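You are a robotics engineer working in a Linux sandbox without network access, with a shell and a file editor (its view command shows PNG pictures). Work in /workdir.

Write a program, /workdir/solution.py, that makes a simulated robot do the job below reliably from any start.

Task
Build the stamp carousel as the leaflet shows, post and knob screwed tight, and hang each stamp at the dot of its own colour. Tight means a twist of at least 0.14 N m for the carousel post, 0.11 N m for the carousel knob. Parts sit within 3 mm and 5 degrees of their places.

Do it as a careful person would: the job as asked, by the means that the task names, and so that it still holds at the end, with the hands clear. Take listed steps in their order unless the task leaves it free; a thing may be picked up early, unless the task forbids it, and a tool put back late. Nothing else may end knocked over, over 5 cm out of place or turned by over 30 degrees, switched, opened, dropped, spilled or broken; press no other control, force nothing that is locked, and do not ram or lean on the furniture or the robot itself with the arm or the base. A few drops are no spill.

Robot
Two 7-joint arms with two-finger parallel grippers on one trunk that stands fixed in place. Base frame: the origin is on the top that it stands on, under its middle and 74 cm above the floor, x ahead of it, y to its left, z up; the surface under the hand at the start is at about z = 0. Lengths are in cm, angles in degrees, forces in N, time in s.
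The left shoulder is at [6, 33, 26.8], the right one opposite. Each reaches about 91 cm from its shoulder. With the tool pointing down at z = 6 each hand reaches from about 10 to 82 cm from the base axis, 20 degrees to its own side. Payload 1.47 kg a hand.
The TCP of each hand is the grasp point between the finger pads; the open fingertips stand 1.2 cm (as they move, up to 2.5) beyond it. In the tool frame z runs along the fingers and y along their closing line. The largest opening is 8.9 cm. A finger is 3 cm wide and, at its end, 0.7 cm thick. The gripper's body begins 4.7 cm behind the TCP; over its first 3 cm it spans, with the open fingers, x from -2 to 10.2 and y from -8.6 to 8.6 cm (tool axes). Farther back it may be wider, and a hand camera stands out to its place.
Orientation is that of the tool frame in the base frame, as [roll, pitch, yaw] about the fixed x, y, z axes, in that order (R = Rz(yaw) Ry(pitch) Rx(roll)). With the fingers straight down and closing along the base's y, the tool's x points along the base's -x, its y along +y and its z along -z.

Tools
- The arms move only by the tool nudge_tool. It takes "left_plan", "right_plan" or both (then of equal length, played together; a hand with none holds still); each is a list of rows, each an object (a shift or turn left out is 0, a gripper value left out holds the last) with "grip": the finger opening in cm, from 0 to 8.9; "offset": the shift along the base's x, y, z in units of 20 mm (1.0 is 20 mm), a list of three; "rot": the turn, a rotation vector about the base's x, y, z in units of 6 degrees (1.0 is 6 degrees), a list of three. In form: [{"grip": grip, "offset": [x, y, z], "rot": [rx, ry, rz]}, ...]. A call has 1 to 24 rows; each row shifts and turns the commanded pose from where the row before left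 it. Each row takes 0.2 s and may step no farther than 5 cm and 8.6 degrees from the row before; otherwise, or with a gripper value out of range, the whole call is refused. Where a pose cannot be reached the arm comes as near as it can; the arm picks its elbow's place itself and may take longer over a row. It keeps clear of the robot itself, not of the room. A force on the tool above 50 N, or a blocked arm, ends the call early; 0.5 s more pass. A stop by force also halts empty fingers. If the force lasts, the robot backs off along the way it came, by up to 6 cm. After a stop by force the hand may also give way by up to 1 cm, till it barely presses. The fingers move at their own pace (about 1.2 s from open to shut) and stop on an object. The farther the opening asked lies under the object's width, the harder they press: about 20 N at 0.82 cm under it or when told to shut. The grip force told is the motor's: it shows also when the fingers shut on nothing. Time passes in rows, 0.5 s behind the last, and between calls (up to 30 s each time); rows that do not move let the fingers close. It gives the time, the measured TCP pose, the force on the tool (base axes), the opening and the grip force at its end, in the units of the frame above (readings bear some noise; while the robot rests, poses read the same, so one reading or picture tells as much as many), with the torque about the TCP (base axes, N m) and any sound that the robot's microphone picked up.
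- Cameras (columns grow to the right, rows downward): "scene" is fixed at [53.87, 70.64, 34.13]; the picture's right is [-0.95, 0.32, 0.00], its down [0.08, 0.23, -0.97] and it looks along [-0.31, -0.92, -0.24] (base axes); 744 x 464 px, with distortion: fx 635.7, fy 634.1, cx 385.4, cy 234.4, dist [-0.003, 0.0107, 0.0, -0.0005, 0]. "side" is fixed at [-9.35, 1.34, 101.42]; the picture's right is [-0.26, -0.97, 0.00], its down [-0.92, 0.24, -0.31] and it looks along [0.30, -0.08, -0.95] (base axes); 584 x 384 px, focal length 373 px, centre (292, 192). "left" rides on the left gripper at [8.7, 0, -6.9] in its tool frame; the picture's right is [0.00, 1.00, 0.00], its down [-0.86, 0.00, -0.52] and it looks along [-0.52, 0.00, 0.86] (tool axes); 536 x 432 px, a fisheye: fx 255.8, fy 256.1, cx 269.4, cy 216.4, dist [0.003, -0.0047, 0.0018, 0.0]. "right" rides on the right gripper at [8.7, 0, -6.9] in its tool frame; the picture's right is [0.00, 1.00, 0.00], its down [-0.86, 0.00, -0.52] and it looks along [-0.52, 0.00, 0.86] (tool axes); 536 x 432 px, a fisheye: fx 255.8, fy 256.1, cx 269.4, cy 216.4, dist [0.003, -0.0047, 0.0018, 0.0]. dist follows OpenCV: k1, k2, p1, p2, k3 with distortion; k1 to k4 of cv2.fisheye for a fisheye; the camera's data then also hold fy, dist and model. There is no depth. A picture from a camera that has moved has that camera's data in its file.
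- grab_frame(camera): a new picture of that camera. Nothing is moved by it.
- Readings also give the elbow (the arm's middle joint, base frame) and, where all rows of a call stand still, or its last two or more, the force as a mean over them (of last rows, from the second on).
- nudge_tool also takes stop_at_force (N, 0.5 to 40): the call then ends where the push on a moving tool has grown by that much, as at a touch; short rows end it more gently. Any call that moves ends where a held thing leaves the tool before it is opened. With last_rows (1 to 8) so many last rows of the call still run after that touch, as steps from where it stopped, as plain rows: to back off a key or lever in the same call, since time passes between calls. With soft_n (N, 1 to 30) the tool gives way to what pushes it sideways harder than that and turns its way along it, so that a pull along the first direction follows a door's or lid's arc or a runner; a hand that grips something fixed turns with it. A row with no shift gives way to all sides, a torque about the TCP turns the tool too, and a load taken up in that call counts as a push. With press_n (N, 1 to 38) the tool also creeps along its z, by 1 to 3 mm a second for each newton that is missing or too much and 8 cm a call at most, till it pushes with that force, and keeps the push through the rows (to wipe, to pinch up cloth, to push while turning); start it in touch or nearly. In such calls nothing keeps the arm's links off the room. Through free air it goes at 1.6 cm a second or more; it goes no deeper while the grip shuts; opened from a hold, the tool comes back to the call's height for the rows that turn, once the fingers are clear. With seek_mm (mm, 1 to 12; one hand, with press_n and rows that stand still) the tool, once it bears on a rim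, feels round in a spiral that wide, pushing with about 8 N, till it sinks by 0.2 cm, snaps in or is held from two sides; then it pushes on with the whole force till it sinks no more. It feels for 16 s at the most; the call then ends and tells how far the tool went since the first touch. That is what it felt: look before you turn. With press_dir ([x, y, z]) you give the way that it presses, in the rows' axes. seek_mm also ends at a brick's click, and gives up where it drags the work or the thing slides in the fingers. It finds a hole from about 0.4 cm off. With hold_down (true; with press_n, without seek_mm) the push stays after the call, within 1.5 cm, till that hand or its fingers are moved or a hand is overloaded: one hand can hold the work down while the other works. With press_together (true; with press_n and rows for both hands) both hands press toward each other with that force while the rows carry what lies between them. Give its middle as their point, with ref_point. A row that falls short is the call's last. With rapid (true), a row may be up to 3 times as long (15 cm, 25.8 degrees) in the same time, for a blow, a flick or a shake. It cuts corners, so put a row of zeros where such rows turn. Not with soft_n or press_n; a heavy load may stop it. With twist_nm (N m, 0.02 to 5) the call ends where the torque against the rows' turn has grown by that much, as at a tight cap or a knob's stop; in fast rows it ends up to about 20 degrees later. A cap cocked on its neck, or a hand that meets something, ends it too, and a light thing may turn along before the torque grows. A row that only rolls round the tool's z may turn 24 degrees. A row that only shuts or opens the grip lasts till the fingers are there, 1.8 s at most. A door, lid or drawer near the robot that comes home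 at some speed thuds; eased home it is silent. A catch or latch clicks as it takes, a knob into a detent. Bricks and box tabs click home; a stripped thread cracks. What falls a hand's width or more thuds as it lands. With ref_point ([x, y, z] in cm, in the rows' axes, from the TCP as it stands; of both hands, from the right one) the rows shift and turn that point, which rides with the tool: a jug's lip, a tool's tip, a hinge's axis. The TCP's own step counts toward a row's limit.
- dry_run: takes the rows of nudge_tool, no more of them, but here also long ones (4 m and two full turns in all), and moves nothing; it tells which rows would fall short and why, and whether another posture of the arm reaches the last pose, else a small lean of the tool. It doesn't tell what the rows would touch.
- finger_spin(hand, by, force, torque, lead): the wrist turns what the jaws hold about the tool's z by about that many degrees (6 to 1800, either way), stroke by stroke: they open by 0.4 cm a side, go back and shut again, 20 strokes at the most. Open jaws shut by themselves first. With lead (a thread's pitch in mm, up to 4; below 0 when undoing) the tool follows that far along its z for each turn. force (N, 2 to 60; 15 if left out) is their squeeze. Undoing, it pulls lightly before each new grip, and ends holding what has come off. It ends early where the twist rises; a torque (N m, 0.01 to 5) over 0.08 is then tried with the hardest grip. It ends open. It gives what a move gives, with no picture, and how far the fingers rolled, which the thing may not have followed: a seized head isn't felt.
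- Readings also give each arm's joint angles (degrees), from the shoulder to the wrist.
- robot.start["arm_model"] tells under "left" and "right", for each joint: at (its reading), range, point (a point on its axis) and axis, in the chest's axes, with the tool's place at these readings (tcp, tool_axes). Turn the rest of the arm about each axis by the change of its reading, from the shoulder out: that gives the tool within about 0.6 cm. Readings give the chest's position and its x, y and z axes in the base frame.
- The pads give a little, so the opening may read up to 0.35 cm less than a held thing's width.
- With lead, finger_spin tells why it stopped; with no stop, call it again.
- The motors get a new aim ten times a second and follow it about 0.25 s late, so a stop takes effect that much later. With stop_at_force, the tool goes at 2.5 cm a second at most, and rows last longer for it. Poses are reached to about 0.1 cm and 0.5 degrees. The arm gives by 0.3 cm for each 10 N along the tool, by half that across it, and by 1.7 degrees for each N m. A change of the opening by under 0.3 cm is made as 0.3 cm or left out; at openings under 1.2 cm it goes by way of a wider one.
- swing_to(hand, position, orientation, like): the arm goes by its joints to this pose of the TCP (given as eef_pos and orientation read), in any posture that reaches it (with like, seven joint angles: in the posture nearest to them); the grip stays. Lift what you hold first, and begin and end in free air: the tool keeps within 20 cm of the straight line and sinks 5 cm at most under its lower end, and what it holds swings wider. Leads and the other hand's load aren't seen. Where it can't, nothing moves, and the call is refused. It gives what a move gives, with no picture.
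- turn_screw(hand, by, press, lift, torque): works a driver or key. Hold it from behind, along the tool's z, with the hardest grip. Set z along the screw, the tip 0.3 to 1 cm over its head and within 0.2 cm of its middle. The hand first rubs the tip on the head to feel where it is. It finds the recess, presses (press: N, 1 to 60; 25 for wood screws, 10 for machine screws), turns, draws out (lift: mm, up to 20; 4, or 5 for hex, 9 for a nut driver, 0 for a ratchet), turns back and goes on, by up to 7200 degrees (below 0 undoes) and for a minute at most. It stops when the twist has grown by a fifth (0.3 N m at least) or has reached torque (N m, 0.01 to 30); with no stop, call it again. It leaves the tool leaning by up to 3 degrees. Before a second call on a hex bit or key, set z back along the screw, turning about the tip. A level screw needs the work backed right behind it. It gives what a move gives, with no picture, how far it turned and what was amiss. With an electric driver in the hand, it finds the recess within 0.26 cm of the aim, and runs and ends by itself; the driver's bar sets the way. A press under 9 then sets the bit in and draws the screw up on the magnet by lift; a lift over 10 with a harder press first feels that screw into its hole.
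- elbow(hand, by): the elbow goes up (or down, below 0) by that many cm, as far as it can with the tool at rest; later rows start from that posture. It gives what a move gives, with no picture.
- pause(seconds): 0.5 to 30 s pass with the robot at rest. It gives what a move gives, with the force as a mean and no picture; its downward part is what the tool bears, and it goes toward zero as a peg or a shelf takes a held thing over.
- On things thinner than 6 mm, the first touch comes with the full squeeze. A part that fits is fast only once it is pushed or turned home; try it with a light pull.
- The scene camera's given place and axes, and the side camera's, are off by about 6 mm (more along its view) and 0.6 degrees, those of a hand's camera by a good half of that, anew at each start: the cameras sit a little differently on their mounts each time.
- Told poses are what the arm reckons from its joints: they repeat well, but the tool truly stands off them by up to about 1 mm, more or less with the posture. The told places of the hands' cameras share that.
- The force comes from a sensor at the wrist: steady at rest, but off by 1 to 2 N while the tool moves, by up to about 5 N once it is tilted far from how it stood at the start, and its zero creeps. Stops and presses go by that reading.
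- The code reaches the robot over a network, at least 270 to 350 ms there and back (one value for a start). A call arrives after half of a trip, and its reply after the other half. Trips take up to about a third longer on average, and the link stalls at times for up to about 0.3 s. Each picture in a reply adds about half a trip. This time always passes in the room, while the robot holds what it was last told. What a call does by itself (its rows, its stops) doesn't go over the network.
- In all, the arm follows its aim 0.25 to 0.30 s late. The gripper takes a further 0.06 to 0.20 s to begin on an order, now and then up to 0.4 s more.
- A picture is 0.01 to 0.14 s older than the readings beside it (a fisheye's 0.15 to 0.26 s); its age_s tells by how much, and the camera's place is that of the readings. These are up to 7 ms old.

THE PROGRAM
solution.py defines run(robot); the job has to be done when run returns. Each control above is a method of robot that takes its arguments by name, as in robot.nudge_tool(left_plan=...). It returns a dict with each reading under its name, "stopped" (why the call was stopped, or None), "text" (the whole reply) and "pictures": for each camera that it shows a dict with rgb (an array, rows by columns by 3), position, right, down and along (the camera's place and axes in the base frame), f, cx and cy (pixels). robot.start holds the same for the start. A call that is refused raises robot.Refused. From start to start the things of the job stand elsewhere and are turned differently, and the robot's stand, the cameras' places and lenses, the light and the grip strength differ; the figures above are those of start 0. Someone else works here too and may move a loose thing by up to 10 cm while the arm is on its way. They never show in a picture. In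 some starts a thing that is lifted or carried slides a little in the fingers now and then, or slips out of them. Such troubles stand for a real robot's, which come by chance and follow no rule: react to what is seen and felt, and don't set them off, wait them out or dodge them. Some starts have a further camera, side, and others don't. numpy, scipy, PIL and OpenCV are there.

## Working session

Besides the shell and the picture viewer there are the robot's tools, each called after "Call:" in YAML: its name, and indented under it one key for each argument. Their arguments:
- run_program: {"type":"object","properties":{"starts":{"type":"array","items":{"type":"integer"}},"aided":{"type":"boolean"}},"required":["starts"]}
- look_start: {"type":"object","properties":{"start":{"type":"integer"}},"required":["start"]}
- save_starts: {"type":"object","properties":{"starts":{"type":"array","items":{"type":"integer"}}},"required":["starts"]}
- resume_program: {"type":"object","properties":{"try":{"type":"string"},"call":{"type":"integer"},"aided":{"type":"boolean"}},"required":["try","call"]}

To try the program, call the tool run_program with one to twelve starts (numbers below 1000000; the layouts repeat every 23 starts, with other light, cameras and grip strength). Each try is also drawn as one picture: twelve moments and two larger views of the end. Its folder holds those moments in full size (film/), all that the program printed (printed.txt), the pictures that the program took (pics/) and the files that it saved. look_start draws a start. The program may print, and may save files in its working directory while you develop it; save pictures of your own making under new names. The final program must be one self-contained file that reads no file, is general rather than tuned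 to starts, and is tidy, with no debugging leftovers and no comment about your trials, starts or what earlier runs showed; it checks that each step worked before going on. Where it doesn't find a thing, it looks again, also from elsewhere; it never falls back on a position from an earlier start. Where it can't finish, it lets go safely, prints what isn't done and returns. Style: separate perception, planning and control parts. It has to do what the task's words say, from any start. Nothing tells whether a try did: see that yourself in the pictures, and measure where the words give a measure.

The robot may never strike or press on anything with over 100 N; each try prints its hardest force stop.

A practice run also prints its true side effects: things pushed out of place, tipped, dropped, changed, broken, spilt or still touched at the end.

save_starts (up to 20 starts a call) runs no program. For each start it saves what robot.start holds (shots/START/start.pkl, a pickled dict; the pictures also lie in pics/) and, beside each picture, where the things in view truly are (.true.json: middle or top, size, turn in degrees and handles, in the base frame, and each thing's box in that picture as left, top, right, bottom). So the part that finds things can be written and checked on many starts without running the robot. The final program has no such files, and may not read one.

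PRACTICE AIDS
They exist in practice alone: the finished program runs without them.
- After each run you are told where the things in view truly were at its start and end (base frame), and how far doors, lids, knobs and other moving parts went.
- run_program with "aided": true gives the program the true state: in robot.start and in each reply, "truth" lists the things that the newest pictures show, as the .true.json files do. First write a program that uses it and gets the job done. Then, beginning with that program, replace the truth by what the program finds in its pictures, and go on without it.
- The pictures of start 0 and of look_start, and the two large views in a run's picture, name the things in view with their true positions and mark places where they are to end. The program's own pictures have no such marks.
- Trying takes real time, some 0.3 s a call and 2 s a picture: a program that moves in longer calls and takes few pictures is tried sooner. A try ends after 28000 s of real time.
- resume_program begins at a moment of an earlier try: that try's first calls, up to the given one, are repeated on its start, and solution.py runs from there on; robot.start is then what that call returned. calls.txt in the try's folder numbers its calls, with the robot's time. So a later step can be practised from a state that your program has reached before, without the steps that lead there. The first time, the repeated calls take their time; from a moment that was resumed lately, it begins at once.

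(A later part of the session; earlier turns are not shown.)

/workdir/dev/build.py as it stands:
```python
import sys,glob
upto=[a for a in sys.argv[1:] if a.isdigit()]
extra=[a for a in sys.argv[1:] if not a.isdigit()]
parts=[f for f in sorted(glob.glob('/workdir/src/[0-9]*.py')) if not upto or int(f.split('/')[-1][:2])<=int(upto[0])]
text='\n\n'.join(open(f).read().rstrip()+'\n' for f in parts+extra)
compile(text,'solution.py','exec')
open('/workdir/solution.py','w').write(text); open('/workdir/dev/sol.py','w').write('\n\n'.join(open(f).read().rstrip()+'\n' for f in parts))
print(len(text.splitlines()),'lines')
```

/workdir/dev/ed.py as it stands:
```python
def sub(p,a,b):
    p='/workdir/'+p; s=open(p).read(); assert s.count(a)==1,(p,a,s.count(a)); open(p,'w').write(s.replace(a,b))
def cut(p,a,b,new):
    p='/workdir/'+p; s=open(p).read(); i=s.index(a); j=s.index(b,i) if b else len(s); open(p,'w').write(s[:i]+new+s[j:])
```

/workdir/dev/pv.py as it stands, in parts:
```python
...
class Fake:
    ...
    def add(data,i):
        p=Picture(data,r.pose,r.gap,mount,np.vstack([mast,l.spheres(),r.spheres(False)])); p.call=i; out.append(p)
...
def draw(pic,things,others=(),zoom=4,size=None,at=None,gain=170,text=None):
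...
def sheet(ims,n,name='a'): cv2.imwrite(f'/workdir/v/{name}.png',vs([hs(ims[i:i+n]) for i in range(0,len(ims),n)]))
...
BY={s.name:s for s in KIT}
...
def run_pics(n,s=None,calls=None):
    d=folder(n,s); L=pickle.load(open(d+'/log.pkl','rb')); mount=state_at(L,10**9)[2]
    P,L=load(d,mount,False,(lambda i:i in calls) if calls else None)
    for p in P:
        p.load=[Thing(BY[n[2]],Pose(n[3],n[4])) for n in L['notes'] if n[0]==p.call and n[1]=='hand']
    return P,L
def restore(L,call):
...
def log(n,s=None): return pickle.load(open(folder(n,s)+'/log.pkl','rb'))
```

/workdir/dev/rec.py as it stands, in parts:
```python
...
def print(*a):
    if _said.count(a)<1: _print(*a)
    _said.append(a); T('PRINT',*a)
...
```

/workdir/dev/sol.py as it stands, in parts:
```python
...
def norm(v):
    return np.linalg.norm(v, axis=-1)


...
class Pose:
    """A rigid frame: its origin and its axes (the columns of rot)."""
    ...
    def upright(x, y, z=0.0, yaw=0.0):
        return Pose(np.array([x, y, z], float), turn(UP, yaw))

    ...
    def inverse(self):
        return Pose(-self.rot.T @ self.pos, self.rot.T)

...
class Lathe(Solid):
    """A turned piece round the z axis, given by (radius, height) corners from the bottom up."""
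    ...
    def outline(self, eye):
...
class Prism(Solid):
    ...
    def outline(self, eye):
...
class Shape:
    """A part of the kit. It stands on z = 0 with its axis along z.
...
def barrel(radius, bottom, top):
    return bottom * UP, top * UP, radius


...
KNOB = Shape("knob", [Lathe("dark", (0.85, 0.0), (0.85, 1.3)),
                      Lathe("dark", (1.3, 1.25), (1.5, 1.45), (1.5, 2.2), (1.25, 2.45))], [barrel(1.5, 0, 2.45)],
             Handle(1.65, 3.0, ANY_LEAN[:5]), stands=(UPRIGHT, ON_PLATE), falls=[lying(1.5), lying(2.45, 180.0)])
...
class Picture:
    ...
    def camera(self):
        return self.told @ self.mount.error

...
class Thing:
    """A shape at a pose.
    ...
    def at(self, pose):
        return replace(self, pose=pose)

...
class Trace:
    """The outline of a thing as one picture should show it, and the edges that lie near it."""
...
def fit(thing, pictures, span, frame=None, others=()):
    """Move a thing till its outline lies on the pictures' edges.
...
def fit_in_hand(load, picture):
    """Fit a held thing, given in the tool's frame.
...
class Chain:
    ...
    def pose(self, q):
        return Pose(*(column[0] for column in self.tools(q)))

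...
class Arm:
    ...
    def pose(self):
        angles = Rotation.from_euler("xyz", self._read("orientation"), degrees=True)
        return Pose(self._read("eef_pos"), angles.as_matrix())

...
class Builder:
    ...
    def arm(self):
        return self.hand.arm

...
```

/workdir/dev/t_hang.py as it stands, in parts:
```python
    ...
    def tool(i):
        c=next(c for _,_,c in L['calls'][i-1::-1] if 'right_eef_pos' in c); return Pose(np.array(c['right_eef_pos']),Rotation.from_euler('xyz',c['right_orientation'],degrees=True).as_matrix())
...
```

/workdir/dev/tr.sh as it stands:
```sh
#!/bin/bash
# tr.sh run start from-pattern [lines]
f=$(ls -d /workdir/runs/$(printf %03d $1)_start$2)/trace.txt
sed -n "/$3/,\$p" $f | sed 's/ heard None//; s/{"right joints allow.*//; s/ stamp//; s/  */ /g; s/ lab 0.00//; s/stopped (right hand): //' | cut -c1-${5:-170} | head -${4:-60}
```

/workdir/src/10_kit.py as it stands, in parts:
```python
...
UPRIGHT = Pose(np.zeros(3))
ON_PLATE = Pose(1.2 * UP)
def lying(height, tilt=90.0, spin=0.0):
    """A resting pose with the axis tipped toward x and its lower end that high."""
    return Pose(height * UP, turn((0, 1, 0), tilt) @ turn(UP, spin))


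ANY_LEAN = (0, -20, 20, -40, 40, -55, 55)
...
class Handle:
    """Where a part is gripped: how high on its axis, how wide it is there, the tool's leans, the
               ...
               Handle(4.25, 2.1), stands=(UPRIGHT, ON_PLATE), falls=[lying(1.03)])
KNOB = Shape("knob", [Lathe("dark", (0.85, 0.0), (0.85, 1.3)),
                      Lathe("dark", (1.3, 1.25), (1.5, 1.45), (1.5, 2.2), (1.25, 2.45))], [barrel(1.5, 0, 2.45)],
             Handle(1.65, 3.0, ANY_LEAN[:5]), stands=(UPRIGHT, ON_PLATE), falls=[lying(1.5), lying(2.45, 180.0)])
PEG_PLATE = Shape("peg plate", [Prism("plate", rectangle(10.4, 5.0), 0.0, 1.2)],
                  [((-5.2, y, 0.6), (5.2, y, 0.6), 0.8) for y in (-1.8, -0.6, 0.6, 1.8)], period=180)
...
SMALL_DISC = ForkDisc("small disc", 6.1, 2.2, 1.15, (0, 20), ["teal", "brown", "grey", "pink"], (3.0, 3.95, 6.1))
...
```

```bash
cd /workdir && dev/tr.sh 24 0 "put the post on" 10; grep -n "spin" runs/024_start0/calls.txt | cut -c1-400; for s in 5 6 8 9 10; do grep "finger_spin" runs/024_start$s/trace.txt | cut -c1-200; grep wrench runs/024_start$s/trace.txt | awk '{printf "%s ",$4}'; echo; done; grep wrench runs/024_start0/trace.txt | tail -n 32| awk '{printf "%s ",$4}'
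```

```text
[46] ===== put the post on cpu 31 clock 119.4
[52] refit post True d [0.05 0.09 0. ] yaw 0.0 tilt 0.0 sup 0.56 paint 0.81
[52] take post [49.08 -5.49 1.2 ] y-0.0 t0.0 side 75 lean 0 w 1.0 exit 1
[59] inhand post d [-0. 0. -0.04] [-0.03 0.12 -0. ] sup 0.71
[59] refit foot True d [ 0.04 0.02 -0. ] yaw 0.0 tilt 0.0 sup 0.89 paint 1.08
[65] ~ nudge_tool stopped in row 18 (right hand): the force on the tool changed by as mu [36.13, -13.7, 15.77] [-0.1, 0.3, 0.2] {}
[65] lower 0.61 xy [-0. 0.01] F [-0.1 0.3 0.2]
[71] caught True [[-2.2, 0.8, -2.4], [2.2, 0.3, -1.2]]
[71] release post off [-0.06 -0.03 0.59] F [ 0.8 0.3 -1.6]
[72] ===== screw the post tight cpu 33 clock 170.7
73:73 237.4 s finger_spin
213:213 489.9 s finger_spin
717:717 1478.7 s finger_spin
718:718 1542.7 s finger_spin
719:719 1579.7 s finger_spin
[56]   ~ finger_spin   heard None [35.39, -10.05, 15.36] [0.4, -0.3, -0.6] {'fingers rolled': 900.0, 'strokes': 6}
[57]   ~ finger_spin  it turns too hard, or the strokes slip, at about 0.11 N m heard None [35.44, -10.17, 15.08] [0.9, -0.2, -0.5] {'fingers rolled': 565.0, 'strokes': 6}
[385]   ~ finger_spin   heard None [35.37, -9.99, 21.42] [1.1, -0.3, -0.8] {'fingers rolled': 900.0, 'strokes': 7}
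[386]   ~ finger_spin   heard None [35.34, -10.02, 21.2] [0.4, -0.1, -0.5] {'fingers rolled': 900.0, 'strokes': 6}
[387]   ~ finger_spin  the twist at the wrist rose to the torque asked for heard None [35.37, -9.98, 21.03] [0.9, 0.2, -0.5] {'fingers rolled': 375.0, 'strokes': 4}
0.164 0.206 0.207 0.183 0.287 
[84]   ~ finger_spin   heard None [25.83, -4.24, 15.25] [-0.1, 0.2, 0.0] {'fingers rolled': 900.0, 'strokes': 6}
[85]   ~ finger_spin  it turns too hard, or the strokes slip, at about 0.13 N m heard None [25.97, -3.92, 15.03] [0.4, 0.0, 0.1] {'fingers rolled': 760.0, 'strokes': 9}
[367]   ~ finger_spin   heard None [25.94, -3.86, 22.13] [-0.1, 0.0, 0.4] {'fingers rolled': 900.0, 'strokes': 7}
[368]   ~ finger_spin   heard None [25.96, -3.92, 21.84] [0.1, 0.7, 0.8] {'fingers rolled': 900.0, 'strokes': 7}
[369]   ~ finger_spin  the twist at the wrist rose to the torque asked for heard None [25.9, -3.94, 21.66] [-0.3, 0.3, 0.3] {'fingers rolled': 352.0, 'strokes': 5}
0.220 
[90]   ~ finger_spin   heard None [33.43, -11.19, 15.53] [-0.1, -0.1, 0.3] {'fingers rolled': 900.0, 'strokes': 7}
[91]   ~ finger_spin   heard None [33.52, -11.2, 15.17] [-0.2, -0.2, 0.2] {'fingers rolled': 871.0, 'strokes': 9}
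[92]   ~ finger_spin   heard None [33.46, -11.25, 14.97] [-0.2, 0.0, 0.0] {'fingers rolled': 575.0, 'strokes': 10}
0.182 0.180 0.182 0.188 0.160 0.172 0.214 
[73]   ~ finger_spin   heard None [32.39, -9.43, 15.43] [-0.6, -0.1, 0.0] {'fingers rolled': 900.0, 'strokes': 6}
[74]   ~ finger_spin   heard None [32.32, -9.56, 15.19] [-0.1, -0.2, 0.1] {'fingers rolled': 744.0, 'strokes': 6}
0.189 0.145 0.178 0.248 
[86]   ~ finger_spin   heard None [27.63, -4.41, 15.36] [0.1, -0.2, -0.1] {'fingers rolled': 900.0, 'strokes': 6}
[87]   ~ finger_spin  it turns too hard, or the strokes slip, at about 0.16 N m heard None [27.6, -4.42, 15.05] [0.0, 0.0, -0.2] {'fingers rolled': 603.0, 'strokes': 7}
0.172 0.184 0.201 0.194 0.207 0.245 
0.063 0.107 0.127 0.087 0.087 0.097 0.055 0.055 0.102 0.102 0.102 0.073 0.132 0.162 0.195 0.113 0.165 0.193 0.186 0.130 0.072 0.204 0.207 0.145 0.132 0.125 0.155 0.121 0.136 0.094 0.083 0.233 
```

```bash
cd /workdir/dev && cat > t_m.py <<'E'
from pv import *
for s in (0,5,8):
    L=log(24,s); M=np.array([c['right_moment'] for n,k,c in L['calls'][:45] if n=='pause']); print(s,'idle pause std',M.std(0).round(3),M.mean(0).round(3))
L=log(24,0)
for i in list(range(211,216))+list(range(274,290)):
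    n,k,c=L['calls'][i-1]
    if 'right_moment' in c: print(i,n,c['right_moment'],c['right_contact_force'],c['right_finger_gap'],c['right_finger_force'],c.get('stopped'),c.get('fingers rolled'))
print([k for k in L['calls'][287][2]])
E
python3 t_m.py; sed -n 73p ../runs/024_start0/calls.txt; ls ../runs/024_start0
```

```text
0 idle pause std [0.03 0.03 0.01] [-0.03  0.06 -0.  ]
5 idle pause std [0.03 0.01 0.01] [ 0.02  0.05 -0.  ]
8 idle pause std [0.03 0.03 0.01] [ 0.01 -0.    0.  ]
211 nudge_tool [0.0, -0.02, -0.01] [-0.3, 0.0, -0.5] 2.74 0.1 None None
212 nudge_tool [-0.03, -0.02, -0.02] [0.3, -0.9, -0.3] 0.99 19.9 None None
213 finger_spin [-0.08, -0.03, -0.03] [-0.3, 0.5, -0.4] 1.63 0.0 it turns too hard, or the strokes slip, at about 0.09 N m 657.0
214 nudge_tool [-0.02, -0.01, -0.03] [-0.2, 0.1, -0.4] 1.63 0.0 None None
215 nudge_tool [-0.05, -0.04, -0.03] [-0.4, 0.3, -0.8] 4.1 0.2 None None
274 pause [0.04, 0.09, 0.19] [-3.2, -2.9, 1.4] 2.47 20.1 None None
275 nudge_tool [0.01, -0.04, 0.16] [-5.0, -2.5, 2.3] 2.47 20.3 None None
276 pause [-0.01, -0.04, 0.14] [-5.0, -2.5, 2.2] 2.47 19.8 None None
277 nudge_tool [0.01, 0.01, 0.15] [-4.4, -1.8, 1.7] 2.47 20.0 None None
278 pause [0.03, -0.02, 0.13] [-4.4, -1.9, 1.5] 2.47 19.7 None None
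279 nudge_tool [0.08, -0.07, 0.0] [-0.8, -0.7, 0.1] 4.07 0.1 None None
280 nudge_tool [0.1, -0.09, 0.0] [-1.0, -0.8, 0.3] 4.07 0.1 None None
281 swing_to [0.05, -0.1, 0.05] [-1.1, 0.0, 0.4] 4.07 0.0 None None
282 pause [0.08, -0.05, -0.01] [-0.6, -0.6, 0.2] 4.07 0.0 None None
284 nudge_tool [0.07, -0.04, -0.01] [-0.6, -0.5, 0.3] 4.07 0.0 None None
285 nudge_tool [0.12, -0.06, 0.0] [-0.7, -0.9, 0.3] 4.07 0.1 None None
286 nudge_tool [0.12, -0.05, -0.03] [-1.8, -0.1, 0.6] 2.47 19.9 None None
287 nudge_tool [0.14, -0.08, 0.22] [-1.6, -1.3, 0.7] 2.47 19.0 None None
288 pause [0.05, -0.06, 0.22] [-1.7, -1.2, 0.5] 2.47 19.5 None None
289 nudge_tool [0.04, -0.01, -0.02] [-0.4, -0.5, -0.2] 4.07 0.1 None None
['stopped', 'clock', 'left_eef_pos', 'left_orientation', 'left_contact_force', 'left_mean force', 'left_moment', 'left_finger_gap', 'left_finger_force', 'left_joint angles', 'left_elbow', 'right_eef_pos', 'right_orientation', 'right_contact_force', 'right_mean force', 'right_moment', 'right_finger_gap', 'right_finger_force', 'right_joint angles', 'right_elbow', 'chest position', 'chest axes', 'truth', 'pictures']
73 237.4 s finger_spin
calls.txt
film
film.png
log.pkl
pics
printed.txt
solution.py
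trace.txt
```

```bash
cd /workdir && for f in runs/02[1-4]_start*/trace.txt; do echo -n "$(echo $f | cut -c6-16) "; grep wrench $f | tail -n 7 | awk '{printf "%.2f/%.2f ",$3,$4}'; echo; done
```

```text
021_start1/ 0.18/0.00 0.24/0.00 
021_start2/ 0.14/0.00 0.17/0.00 0.19/0.00 0.19/0.00 0.24/0.00 
021_start3/ 0.11/0.00 0.19/0.00 0.20/0.00 0.16/0.00 0.12/0.00 0.11/0.00 0.27/0.00 
022_start1/ 0.14/0.12 0.13/0.15 0.17/0.16 0.21/0.23 
022_start2/ 0.10/0.10 0.15/0.11 0.18/0.14 0.22/0.16 0.21/0.18 0.20/0.23 
022_start3/ 0.14/0.17 0.20/0.20 0.19/0.13 0.23/0.21 0.20/0.18 0.23/0.20 0.24/0.25 
022_start4/ 0.13/0.12 0.14/0.10 0.17/0.15 0.12/0.12 0.17/0.16 0.23/0.20 0.26/0.24 
023_start0/ 0.12/0.11 0.14/0.12 0.08/0.09 0.21/0.17 0.19/0.16 0.19/0.20 0.27/0.27 
023_start4/ 0.16/0.17 0.21/0.19 0.23/0.18 0.23/0.19 0.22/0.18 0.21/0.17 0.29/0.28 
023_start5/ 
023_start6/ 0.15/0.17 0.19/0.15 0.19/0.13 0.19/0.14 0.14/0.11 0.21/0.19 0.28/0.24 
023_start7/ 0.17/0.14 0.20/0.14 0.21/0.19 0.20/0.15 0.18/0.18 0.20/0.16 0.25/0.23 
023_start8/ 0.15/0.12 0.17/0.16 0.18/0.19 0.22/0.20 0.23/0.21 0.24/0.22 
024_start0/ 0.16/0.12 0.21/0.15 0.13/0.12 0.15/0.14 0.11/0.09 0.10/0.08 0.23/0.23 
024_start10 0.17/0.17 0.17/0.18 0.22/0.20 0.18/0.19 0.24/0.21 0.28/0.24 
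024_start5/ 0.18/0.16 0.20/0.21 0.22/0.21 0.20/0.18 0.28/0.29 
024_start6/ 0.20/0.22 
024_start8/ 0.18/0.18 0.20/0.18 0.19/0.18 0.21/0.19 0.22/0.16 0.20/0.17 0.24/0.21 
024_start9/ 0.19/0.19 0.18/0.14 0.20/0.18 0.26/0.25 
```

```bash
cd /workdir/dev && cat > t_k.py <<'E'
from pv import *
P,L=run_pics(24,9,[404,412,493])
ims=[]
n=[n for n in L['notes'] if n[0]==404][0]; k0=Thing(KNOB,Pose(n[3],n[4]))
b=restore(L,407); 
for i in range(404,411): print(i,L['calls'][i-1][0],L['calls'][i-1][2].get('right_eef_pos'),L['calls'][i-1][2].get('right_finger_gap'))
hold=b.arm.pose.inverse()@k0.pose; print(hold.pos)
for p in P[1:2]:
    t=Thing(KNOB,p.tool@hold); ims+=[draw(p,[],zoom=3,size=150,at=t.middle,gain=400),draw(p,[t],zoom=3,size=150,at=t.middle,gain=400),draw(p,p.load,zoom=3,size=150,at=t.middle,gain=400)]
sheet(ims,3)
E
python3 t_k.py
```

```text
404 grab_frame None None
405 nudge_tool [17.12, -12.36, 9.3] 4.64
406 nudge_tool [20.61, -15.81, 3.58] 4.64
407 nudge_tool [20.62, -15.78, 3.59] 2.97
408 nudge_tool [20.55, -15.75, 11.54] 2.97
409 swing_to [20.58, -15.71, 19.53] 2.97
410 swing_to [29.63, -8.09, 25.88] 2.97
[-2.04  0.01  2.97]
```

View /workdir/v/a.png

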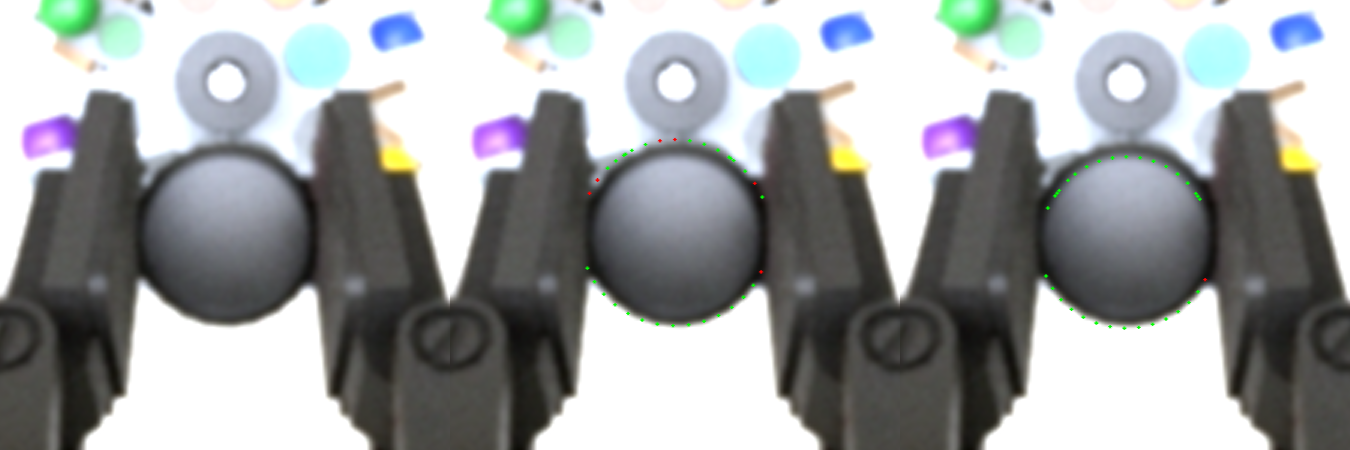

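```bash
cd /workdir/dev && cat > t_ih.py <<'E'
from pv import *
import sol
def true_middle(c,name):
    for t in c.get('truth') or []:
        if t['name'].split()[0]==name.split()[0] and 'middle' in t: return np.array(t['middle'])
fits=[]; f0=sol.fit
def spy(*a,**k): r=f0(*a,**k); fits.append(r); return r
sol.fit=spy
def cases(n,s):
    L=log(n,s); N=[x for x in L['notes'] if x[1]=='hand']; P,_=run_pics(n,s,[x[0] for x in N]); seen=set()
    for x,p in zip(N,P):
        shut=next(i for i in range(x[0],0,-1) if L['calls'][i-1][1].get('right_plan')==[{'grip':0.0}])
        if shut in seen: continue
        seen.add(shut); b=restore(L,shut); sh=BY[x[2]]
        yield p,Thing(sh,b.arm.pose.inverse()@b.bench.things[sh].pose),true_middle(L['calls'][x[0]-1][2],x[2])
if __name__=='__main__':
  rows=[]
  for a in sys.argv[1:]:
    n,s=map(int,a.split('/'))
    for p,load,tm in cases(n,s):
        fits.clear(); fit_in_hand(load,p); near,far=fits[:2]; e=lambda t: 0 if tm is None else norm(t.middle-tm)
        d=norm(far.hull-near.hull).max(); rows.append((near.support,far.support,d,e(near),e(far)))
        if far.support>near.support+.08 or e(near)>.3 or near.support<.5: print(a,p.call,load.shape.name[:7],'near %.2f far %.2f d %.2f err %.2f %.2f'%rows[-1])
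  print(len(rows),np.percentile(rows,[5,50,95],axis=0))
E
python3 - <<'E'
from pv import *
L=log(24,0); print([c['truth'] for n,k,c in L['calls'] if n=='grab_frame'][20][:1])
E
python3 t_ih.py 24/0 24/5 24/6 24/8 24/9 24/10
```

```text
[{'name': 'carousel foot', 'centre': [36.2, -13.7, 1.4], 'size': [12.0, 12.0, 2.8], 'yaw': -167.0, 'tilt': 0, 'foot_top_z': [0.0, 2.8]}]
24/0 732 teal st near 0.57 far 0.67 d 0.31 err 0.00 0.00
24/5 89 large d near 0.23 far 0.17 d 0.34 err 0.00 0.00
24/5 246 yellow  near 0.56 far 0.64 d 0.55 err 0.00 0.00
24/5 364 knob near 0.00 far 0.84 d 0.31 err 0.00 0.00
24/5 400 teal st near 0.69 far 0.82 d 0.10 err 0.00 0.00
24/6 53 teal st near 0.67 far 0.77 d 0.12 err 0.00 0.00
24/6 110 large d near 0.61 far 0.69 d 0.02 err 0.00 0.00
24/8 152 blue st near 0.52 far 0.61 d 0.36 err 0.00 0.00
24/9 41 spacer near 0.00 far 0.00 d 0.99 err 0.00 0.00
24/9 105 large d near 0.00 far 0.62 d 0.10 err 0.00 0.00
24/9 155 purple  near 0.53 far 0.64 d 0.16 err 0.00 0.00
24/9 221 black s near 0.79 far 0.91 d 0.21 err 0.00 0.00
24/9 260 red sta near 0.50 far 0.60 d 0.16 err 0.00 0.00
24/9 287 red sta near 0.46 far 0.44 d 0.21 err 0.00 0.00
24/9 364 spacer near 0.00 far 0.00 d 0.69 err 0.00 0.00
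93 [[0.37 0.   0.03 0.   0.  ]
 [0.7  0.67 0.24 0.   0.  ]
 [0.84 0.84 0.8  0.   0.  ]]
```

```bash
cd /workdir && cat src/08_solids.py src/20_camera.py
```

```text
# =============================================================================
# Shapes
# =============================================================================

EDGE_SPACING = 0.25


class Solid:
    """A piece of a part that can be drawn in outline and can hide what lies behind it."""
    low = high = np.zeros(3)
    paint = None

    def contains(self, points):
        return np.zeros(points.shape[:-1], bool)

    def hides(self, points, eye):
        ray = eye - points + 1e-9
        a, b = (self.low - points) / ray, (self.high - points) / ray
        enter, leave = np.minimum(a, b).max(1).clip(0), np.maximum(a, b).min(1).clip(None, 1)
        hit = enter < leave
        if hit.any():
            t = enter[hit, None] + (leave - enter)[hit, None] * np.linspace(0.03, 0.97, 14)
            hit[hit] = self.contains(points[hit, None] + t[..., None] * ray[hit, None]).any(1)
        return hit


def spaced(a, b, spacing=EDGE_SPACING):
    count = max(1, round(norm(b - a) / spacing))
    return a + (np.arange(count)[:, None] + 0.5) / count * (b - a)


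def across(points, tangents, outward, eye):
    """Outward directions that are square to an edge and to the line of sight."""
    normals = unit(np.cross(tangents, eye - points))
    return normals * np.sign((normals * outward).sum(-1, keepdims=True))


class Lathe(Solid):
    """A turned piece round the z axis, given by (radius, height) corners from the bottom up."""

    def __init__(self, paint, *corners):
        self.paint = paint
        self.profile = np.array([(0, corners[0][1]), *corners, (0, corners[-1][1])], float)
        step = np.diff(self.profile, axis=0)
        self.normals = unit(step[:, ::-1] * (1, -1))
        radius = self.profile[:, 0].max()
        self.low = np.array([-radius, -radius, corners[0][1]])
        self.high = np.array([radius, radius, corners[-1][1]])

    def contains(self, points):
        r, z = self.profile.T
        return norm(points[..., :2]) < np.interp(points[..., 2], z + 1e-6 * np.arange(len(z)), r)

    def outline(self, eye):
        away, bearing = max(norm(eye[:2]), 1e-6), azimuth(eye)
        found = []
        for a, b, (nr, nz) in zip(self.profile, self.profile[1:], self.normals):
            cosine = (nr * a[0] + nz * (a[1] - eye[2])) / (nr * away + 1e-9)
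            if abs(cosine) < 1:
                for angle in np.degrees(np.arccos(cosine)) * np.array([-1, 1]):
                    out, rz = heading(bearing + angle), spaced(a, b, 1.4 * EDGE_SPACING)
                    found.append((rz[:, :1] * out + rz[:, 1:] * UP, np.tile(nr * out + nz * UP, (len(rz), 1))))
        for (r, z), below, above in zip(self.profile[1:], self.normals, self.normals[1:]):
            if below[0] * above[1] > below[1] * above[0]:
                out = heading(np.arange(0, 360, min(30, np.degrees(EDGE_SPACING / r))))
                points = r * out + z * UP
                faces = [n[0] * out + n[1] * UP for n in (below, above)]
                facing = [(face * (eye - points)).sum(1, keepdims=True) for face in faces]
                rim = (facing[0] * facing[1] < 0)[:, 0]
                normals = unit(faces[0] * abs(facing[1]) + faces[1] * abs(facing[0]))
                found.append((points[rim], normals[rim]))
        return tuple(np.vstack(column) for column in zip(*found))


class Prism(Solid):
    """An upright piece whose plan is a polygon, with its corners given anticlockwise."""
    GRAIN = 0.05

    def __init__(self, paint, corners, bottom, top):
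        self.paint = paint
        self.corners = np.column_stack([corners, np.zeros(len(corners))])
        self.low, self.high = self.corners.min(0) + bottom * UP, self.corners.max(0) + top * UP
        cells = np.round((self.corners - self.low)[:, :2] / self.GRAIN).astype(np.int32)
        self._plan = cv2.fillPoly(np.zeros(cells.max(0)[::-1] + 2, np.uint8), [cells], 1) > 0
        following = np.roll(self.corners, -1, 0)
        self._ways = unit(following - self.corners)
        edges = [spaced(a, b) for a, b in zip(self.corners, following)]
        self._points = np.vstack(edges)
        self._tangents = np.repeat(self._ways, [len(edge) for edge in edges], 0)

    def contains(self, points):
        cells = np.round((points - self.low)[..., :2] / self.GRAIN).astype(int)
        return self._plan[cells[..., 1], cells[..., 0]]

    def outline(self, eye):
        outward = np.cross(self._tangents, UP)
        front = (outward * (eye - self._points)).sum(1) > 0
        found = [(self._points[~front] + self.high[2] * UP, self._tangents[~front], outward[~front] + UP),
                 (self._points[front] + self.low[2] * UP, self._tangents[front], outward[front] - UP)]
        if self.high[2] - self.low[2] > 2 * EDGE_SPACING:
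            found.append((self._points[front] + self.high[2] * UP, self._tangents[front], outward[front] - UP))
            sides = np.cross(self._ways, UP)
            for corner, before, after in zip(self.corners, np.roll(sides, 1, 0), sides):
                if (before @ (eye - corner)) * (after @ (eye - corner)) < 0:
                    points = spaced(corner + self.low[2] * UP, corner + self.high[2] * UP)
                    found.append((points, points * 0 + UP, points * 0 + before + after))
        points, tangents, outward = (np.vstack(column) for column in zip(*found))
        return points, across(points, tangents, outward, eye)


class Circles(Solid):
    """Level circles on an upper face: dots and the mouths of holes."""

    def __init__(self, centres, radius):
        out = heading(np.arange(0, 360, min(30, np.degrees(EDGE_SPACING / radius))))
        self._points = np.vstack([np.add(centre, radius * out) for centre in centres]) + 0.02 * UP
        self._outward = np.tile(out, (len(centres), 1))

    def outline(self, eye):
        return self._points, across(self._points, np.cross(UP, self._outward), self._outward, eye)


def rectangle(length, width):
    return np.array([(-1, -1), (1, -1), (1, 1), (-1, 1)]) * (length / 2, width / 2)
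# =============================================================================
# Perception
# =============================================================================

class Mount:
    """How a hand camera truly sits, counted from the place that the robot tells for it."""

    def __init__(self):
        self.error = Pose(np.zeros(3))


class Picture:
    """One picture of a hand camera, with colours scaled so that the bare table reads one."""
    FIELD = 61.0

    def __init__(self, data, tool, gap, mount, body):
        axes = np.column_stack([data["right"], data["down"], data["along"]])
        self.told = Pose(np.array(data["position"], float), Rotation.from_matrix(axes).as_matrix())
        self.tool, self.gap, self.mount, self.load = tool, gap, mount, []
        self.focal = np.array([data["f"], data.get("fy", data["f"])], float)
        self.centre = np.array([data["cx"], data["cy"]], float)
        self.distortion = np.r_[np.array(data.get("dist", np.zeros(4)), float)[::-1], 1.0]
        self.rgb = cv2.GaussianBlur(np.asarray(data["rgb"], np.float32), (0, 0), 0.7)
        self.size = np.array(self.rgb.shape[1::-1])
        self.depth = self._robot_depth(body)
        self.rgb /= self._table_colour()

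    @property
    def camera(self):
        return self.told @ self.mount.error

    def _robot_depth(self, body):
        """For each pixel, how far one sees before the robot's body is in the way."""
        depth = np.full(self.size[::-1], 1e3, np.float32)
        eye, ring = self.camera.pos, heading(np.arange(0, 360, 30))
        for *centre, radius in body[np.argsort(-norm(body[:, :3] - eye))]:
            ray = centre - eye
            if norm(ray) > radius + 1 and angle_between(ray, self.camera.axis) < 100:
                facing = Rotation.align_vectors([ray], [UP])[0].as_matrix()
                rim = centre + ring @ facing.T * radius / np.sqrt(1 - (radius / norm(ray)) ** 2)
                cv2.fillPoly(depth, [np.round(self.project(rim)).astype(np.int32)], float(norm(ray) - radius / 2))
        return depth

    def _table_colour(self):
        """The commonest light colour where the picture may show the table."""
        spots = grid(np.arange(0, 52, 1.0), np.arange(-90, 40, 1.0)).reshape(-1, 3)
        spots = spots[np.argsort(norm(spots - self.camera.pos))]
        colours = self.colours(spots[self.shows(spots)][:2500])
        if len(colours) < 50:
            colours = self.rgb[::8, ::8].reshape(-1, 3)
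        light = colours.sum(1)
        return np.median(colours[light >= np.percentile(light, 40)], 0).clip(8)

    def project(self, points, camera=None):
        local = (camera or self.camera).inverse()(points)
        aside = norm(local[..., :2]) + 1e-9
        angle = np.arctan2(aside, local[..., 2])
        stretch = angle * np.polyval(self.distortion, angle ** 2) / aside
        return local[..., :2] * stretch[..., None] * self.focal + self.centre

    def covers(self, pixels, border=3):
        inside = ((pixels > border) & (pixels < self.size - 1 - border)).all(-1)
        return inside & (norm((pixels - self.centre) / self.focal) < np.radians(self.FIELD))

    def sample(self, pixels, layer=None):
        layer = self.rgb if layer is None else layer
        flat = pixels.reshape(-1, 2).astype(np.float32)
        rows = np.resize(flat, (len(flat) // 1024 + 1, 1024, 2))
        values = cv2.remap(layer, rows, None, cv2.INTER_LINEAR, borderMode=cv2.BORDER_REPLICATE)
        return values.reshape(-1, *layer.shape[2:])[:len(flat)].reshape(*pixels.shape[:-1], *layer.shape[2:])

    def colours(self, points):
        return self.sample(self.project(points))

    def shows(self, points, things=(), through=()):
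        """Which points are in the picture and behind neither the robot, its load nor the things.

        The solids named in through hide nothing.
        """
        eye, pixels = self.camera.pos, self.project(points)
        seen = self.covers(pixels)
        column, row = pixels[seen].astype(int).T
        seen[seen] = norm(points[seen] - eye) < self.depth[row, column]
        for solids, pose in [(hand_solids(self.gap), self.tool @ HAND_PLAN)] + [
                (thing.shape.solids, thing.pose) for thing in [*self.load, *things]]:
            local = pose.inverse()
            for solid in solids:
                if solid not in through:
                    seen[seen] = ~solid.hides(local(points[seen]), local(eye))
        return seen
```

```bash
cd /workdir/dev && sed -i "s/'middle' in t: return np.array(t\['middle'\])/'centre' in t: return np.array(t['centre'])/" t_ih.py && cat > t_k.py <<'E'
from t_ih import *
ims=[]
for n,s,calls in ((24,5,(89,364)),(24,9,(41,105,364,412))):
    for p,load,tm in cases(n,s):
        if p.call in calls:
            t=load.at(p.tool@load.pose); p.load=[]; print(p.call,len(Trace(t,p,[],3).points),len(t.shape.outline(t.pose.inverse()(p.camera.pos))[0])); fits.clear(); fit_in_hand(load,p); print([round(f.support,2) for f in fits])
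E
python3 t_k.py
```

```text
89 406 665
[0.62, 0.55]
364 46 73
[0.66, 0.8]
41 42 76
[0.89, 0.92]
105 432 665
[0.6, 0.6]
364 41 76
[0.89, 0.93]
412 34 72
[0.83, 0.9]
```

```bash
cd /workdir/dev && sed -i "s/        yield p,Thing/        p.load=[]; yield p,Thing/; s/near.support+.08/near.support+.1/" t_ih.py && python3 t_ih.py 24/0 24/5 24/6 24/8 24/9 24/10; grep -h inhand ../runs/024_start*/trace.txt | python3 -c "
import sys,re,numpy as np
for l in sys.stdin:
    d=np.array(re.findall(r'\[([^\]]*)\]',l)[1].split(),float)
    if np.linalg.norm(d)>.3: print(l.strip())"
```

```text
24/0 455 orange  near 0.50 far 0.50 d 0.15 err 0.10 0.11
24/0 494 green s near 0.65 far 0.76 d 0.41 err 0.12 0.20
24/0 599 knob near 0.59 far 0.79 d 0.31 err 0.00 0.00
24/5 131 purple  near 0.56 far 0.68 d 0.36 err 0.13 0.26
24/5 364 knob near 0.66 far 0.80 d 0.18 err 0.00 0.00
24/6 351 knob near 0.50 far 0.82 d 0.42 err 0.00 0.00
24/8 59 knob near 0.47 far 0.83 d 0.36 err 0.00 0.00
24/8 152 blue st near 0.51 far 0.61 d 0.39 err 0.15 0.19
24/9 174 white s near 0.68 far 0.81 d 0.36 err 0.13 0.26
24/10 56 knob near 0.62 far 0.82 d 0.28 err 0.00 0.00
93 [[0.54 0.57 0.01 0.   0.  ]
 [0.64 0.69 0.24 0.1  0.14]
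 [0.89 0.92 0.42 0.2  0.29]]
[412] inhand knob d [-1.05  0.02  0.55] [-0.01  1.65 -0.01] sup 0.89
```

```bash
cd /workdir/dev && cat > t_k.py <<'E'
from t_ih import *
ims=[]; C=[]
for s in (0,5,6,8,9,10):
    for p,load,tm in cases(24,s):
        if load.shape is KNOB:
            fits.clear(); fit_in_hand(load,p); t=load.at(p.tool@load.pose); print(s,p.call,[(round(f.support,2),(f.middle-t.middle)@Pose.upright(0,0,0,p.tool.yaw).rot) for f in fits])
            ims.append(draw(p,[t],zoom=3,size=90,at=t.middle,gain=330))
sheet(ims[:8],4)
E
python3 t_k.py
```

```text
0 599 [(0.59, array([ 0.  , -0.04,  0.11])), (0.79, array([ 0.18, -0.05,  0.26]))]
5 364 [(0.66, array([-0.03, -0.04,  0.02])), (0.8, array([ 0.11, -0.05,  0.1 ]))]
6 351 [(0.5, array([ 0.01, -0.02,  0.03])), (0.82, array([ 0.25, -0.03,  0.25]))]
8 59 [(0.47, array([ 0.  , -0.02,  0.09])), (0.83, array([ 0.22, -0.05,  0.27]))]
9 412 [(0.83, array([-0.02, -0.04,  0.03])), (0.9, array([-0.33, -0.02, -1.1 ]))]
10 56 [(0.62, array([-0.  ,  0.  ,  0.11])), (0.82, array([0.16, 0.01, 0.26]))]
```

View /workdir/v/a.png

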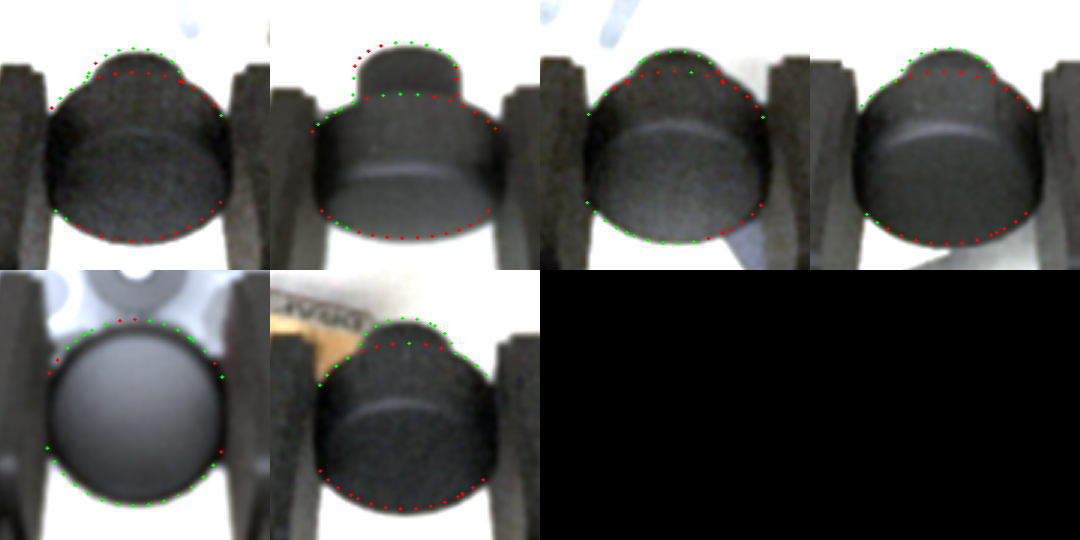

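```bash
cd /workdir/dev && cat > t_k.py <<'E'
from t_ih import *
C=[(p,load) for s in (0,5,6,8,9,10) for p,load,tm in cases(24,s) if load.shape is KNOB]
Tb=[]
for s in (0,5,6,8,9,10):
    L=log(24,s); N=[x for x in L['notes'] if x[1]=='refit' and x[2]=='knob'][:2]; P,_=run_pics(24,s,[x[0] for x in N]); Tb+=[(p,Pose(x[3],x[4])) for p,x in zip(P,N)]
def mk(v):
    rs,zb,rb,z1,R,z2,rt,zt=v
    return Shape("knob",[Lathe("dark",(rs,0),(rs,zb+.05)),Lathe("dark",(rb,zb),(R,z1),(R,z2),(rt,zt))],[barrel(1.5,0,zt)],KNOB.handle)
def score(v):
    sh=mk(v); a=[fit(Thing(sh,p.tool@l.pose),[p],(0.03,0.05,0.02,0,0,0),Pose.upright(*p.tool.pos,p.tool.yaw)).support for p,l in C]
    b=[fit(Thing(sh,q),[p],(.2,.2,0,0,0,0)).support for p,q in Tb]
    return np.mean(a),np.mean(b)
v=np.array([.85,1.25,1.3,1.45,1.5,2.2,1.25,2.45]); best=score(v); print(best)
for st in (.12,.06,.03):
    for i in (7,5,6,4,0,3,1,2):
        for d in (st,-st):
            w=v.copy(); w[i]+=d*(.4 if i in(0,4) else 1)
            if w[6]>=w[4] or w[2]>=w[4] or w[5]>=w[7] or w[1]>=w[3]: continue
            s=score(w)
            if sum(s)>sum(best): v,best=w,s; break
    print(v,best)
E
python3 t_k.py
```

```text
(np.float64(0.4925760166120589), np.float64(0.8982852082683547))
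[0.8  1.13 1.3  1.45 1.5  2.32 1.25 2.57] (np.float64(0.704305415600453), np.float64(0.9363397973022813))
[0.83 1.19 1.3  1.39 1.5  2.32 1.25 2.57] (np.float64(0.7685075874883744), np.float64(0.9257000690720157))
[0.84 1.19 1.3  1.36 1.49 2.29 1.25 2.57] (np.float64(0.7861466853790279), np.float64(0.9579358446285053))
```

```bash
cd /workdir && dev/tr.sh 24 6 "hang the teal" 60 200 | grep -v "^\[[0-9]*\] refit small\|=====.*inspect" | head -36
```

```text
[369] ===== hang the teal cpu 60 clock 1004.5
[374] refit teal True d [-0.06 0. 0. ] yaw -1.4 tilt 0.0 sup 0.51 paint 1.08 lab 0.99
[374] take teal [23.94 15.25 0. ] y178.6 t0.0 side 0 lean 0 w 2.2 exit 1
[382] inhand teal d [-0. 0.02 0.12] [-0.11 -1.03 -1.14] sup 0.66
[384] ~ nudge_tool stopped in row 6 (right hand): the force on the tool changed by as muc [31.04, -0.04, 20.46] [0.1, 0.6, 0.4] {}
[387] ~ nudge_tool stopped in row 5 (right hand): the force on the tool changed by as muc [29.41, -1.05, 19.88] [0.7, 0.6, 0.8] {}
[388] ~ nudge_tool stopped in row 5 (right hand): the force on the tool changed by as muc [29.37, -1.1, 19.92] [0.8, 0.4, 0.4] {}
[388] release teal off [ 0.01 -0.01 0.56] F [0.8 0.4 0.4]
[392] mounted teal False rel [-0.01 0.15 -0. ] [-0.1 -0.15 1.84] sup 0.66 paint 0.51
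[400] mounted teal False rel [-0.01 0.15 -0. ] [-0.1 -0.15 1.84] sup 0.66 paint 0.32
[400] PRINT Trying to hang the teal: the teal stamp is not on the carousel.
[427] stock: missing ['teal'] lying [] changed [] leaflet 51.7
[454] stock: missing ['teal'] lying [] changed [] leaflet 51.7
[486] stock: missing ['teal'] lying [] changed [] leaflet 51.7
[516] stock: missing ['teal'] lying [] changed [] leaflet 51.7
[516] PRINT Trying to hang the teal: the teal stamp is nowhere to be seen.
[516] ===== hang the grey cpu 131 clock 1287.3
[520] refit grey True d [ 0.03 -0.08 -0. ] yaw 0.9 tilt 0.0 sup 0.73 paint 1.06 lab 5.11
[520] take grey [16.47 17.07 0. ] y157.8 t0.0 side 180 lean 0 w 2.2 exit 1
[528] inhand grey d [0. 0.06 0.2 ] [-0.33 -0.11 1.1 ] sup 0.66
[532] release grey off [-0.03 -0.02 -0.01] F [ 0.4 -0.1 0.2]
[536] mounted grey True rel [ 0.2 0.03 -0. ] [-0.04 -0.41 0.28] sup 0.82 paint 0.83
[544] mounted grey True rel [0.09 0.02 0.03] [-0.12 1.03 1.44] sup 0.60 paint 0.77
[544] ===== hang the brown cpu 134 clock 1368.4
[548] refit brown True d [-0.09 -0.11 -0. ] yaw -0.4 tilt 0.0 sup 0.66 paint 0.92 lab 4.91
[548] take brown [ 13.71 -27.91 -0. ] y-176.0 t0.0 side -150 lean -55 w 2.2 exit 1
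[550] PRINT Trying to hang the brown: a move ended early: it fell short.
[554] refit brown True d [ 0.05 0.01 -0. ] yaw 1.5 tilt 0.0 sup 0.67 paint 0.68 lab 5.31
[554] take brown [ 13.76 -27.9 -0. ] y-174.5 t0.0 side -150 lean -55 w 2.2 exit 1
[556] PRINT Trying to hang the brown: a move ended early: it fell short.
[560] refit brown True d [-0.06 -0.02 -0. ] yaw -0.4 tilt 0.0 sup 0.67 paint 0.82 lab 5.71
[560] take brown [ 13.71 -27.91 -0. ] y-174.9 t0.0 side -150 lean -55 w 2.2 exit 1
[562] PRINT Trying to hang the brown: a move ended early: it fell short.
[566] refit brown True d [-0.02 -0.02 0. ] yaw 0.8 tilt 0.0 sup 0.68 paint 0.89 lab 6.11
[566] take brown [ 13.69 -27.94 -0. ] y-174.1 t0.0 side -150 lean -55 w 2.2 exit 1
[568] PRINT Trying to hang the brown: a move ended early: it fell short.
```

```bash
cd /workdir && cat > dev/e.py <<'E'
from ed import *
cut('src/10_kit.py','KNOB = Shape(','PEG_PLATE','''KNOB = Shape("knob", [Lathe("dark", (0.84, 0.0), (0.84, 1.25)),
                      Lathe("dark", (1.3, 1.2), (1.5, 1.37), (1.5, 2.3), (1.25, 2.58))], [barrel(1.5, 0, 2.6)],
             Handle(1.7, 3.0, ANY_LEAN[:5]), stands=(UPRIGHT, ON_PLATE), falls=[lying(1.5), lying(2.58, 180.0)])
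''')
E
python3 dev/e.py; python3 dev/build.py dev/rec.py; grep "^\[3[3-9][0-9]\]" runs/024_start6/trace.txt | grep "small disc" | cut -c1-130; cd dev; cat > t_k.py <<'E'
from pv import *
P,L=run_pics(24,6,[382,392]); ims=[]
for p in P:
    b=restore(L,p.call); B=b.bench
    print([(t['name'][:5],t['centre'],t['yaw'],t['tilt']) for t in L['calls'][p.call-1][2]['truth'] if t['name'][:4] in('teal','smal')],B.things[SMALL_DISC].pose.yaw)
    ims.append(draw(p,[B.things[SMALL_DISC]],zoom=2,size=(300,260),at=B.things[SMALL_DISC].middle+(2,1,0)))
sheet(ims,2)
E
python3 t_k.py
```

```text
2348 lines
[334] release small disc off [ 0.01 -0.01  0.08] F [-0.1 -0.2  0.9]
[338] refit small disc True d [ 0.01 -0.03  0.04] yaw -0.2 tilt 0.4 sup 0.67 paint 0.99 lab 0.00
[351] refit small disc True d [-0.05  0.05 -0.02] yaw 0.0 tilt 0.7 sup 0.70 paint 0.99 lab 0.00
[382] refit small disc True d [ 0.01 -0.02  0.01] yaw -1.6 tilt 0.2 sup 0.47 paint 0.20 lab 0.00
[392] refit small disc True d [-0.03 -0.01 -0.01] yaw -4.1 tilt 0.0 sup 0.78 paint 0.86 lab 0.00
[('small', [25.9, -3.9, 17.1], 29.0, 0), ('teal ', [32.0, 1.0, 20.3], 130.0, 0)] 37.66738173243196
[('small', [25.9, -3.9, 17.1], 34.0, 0), ('teal ', [28.2, -1.8, 11.0], 123.0, 0)] 33.58906886265238
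```

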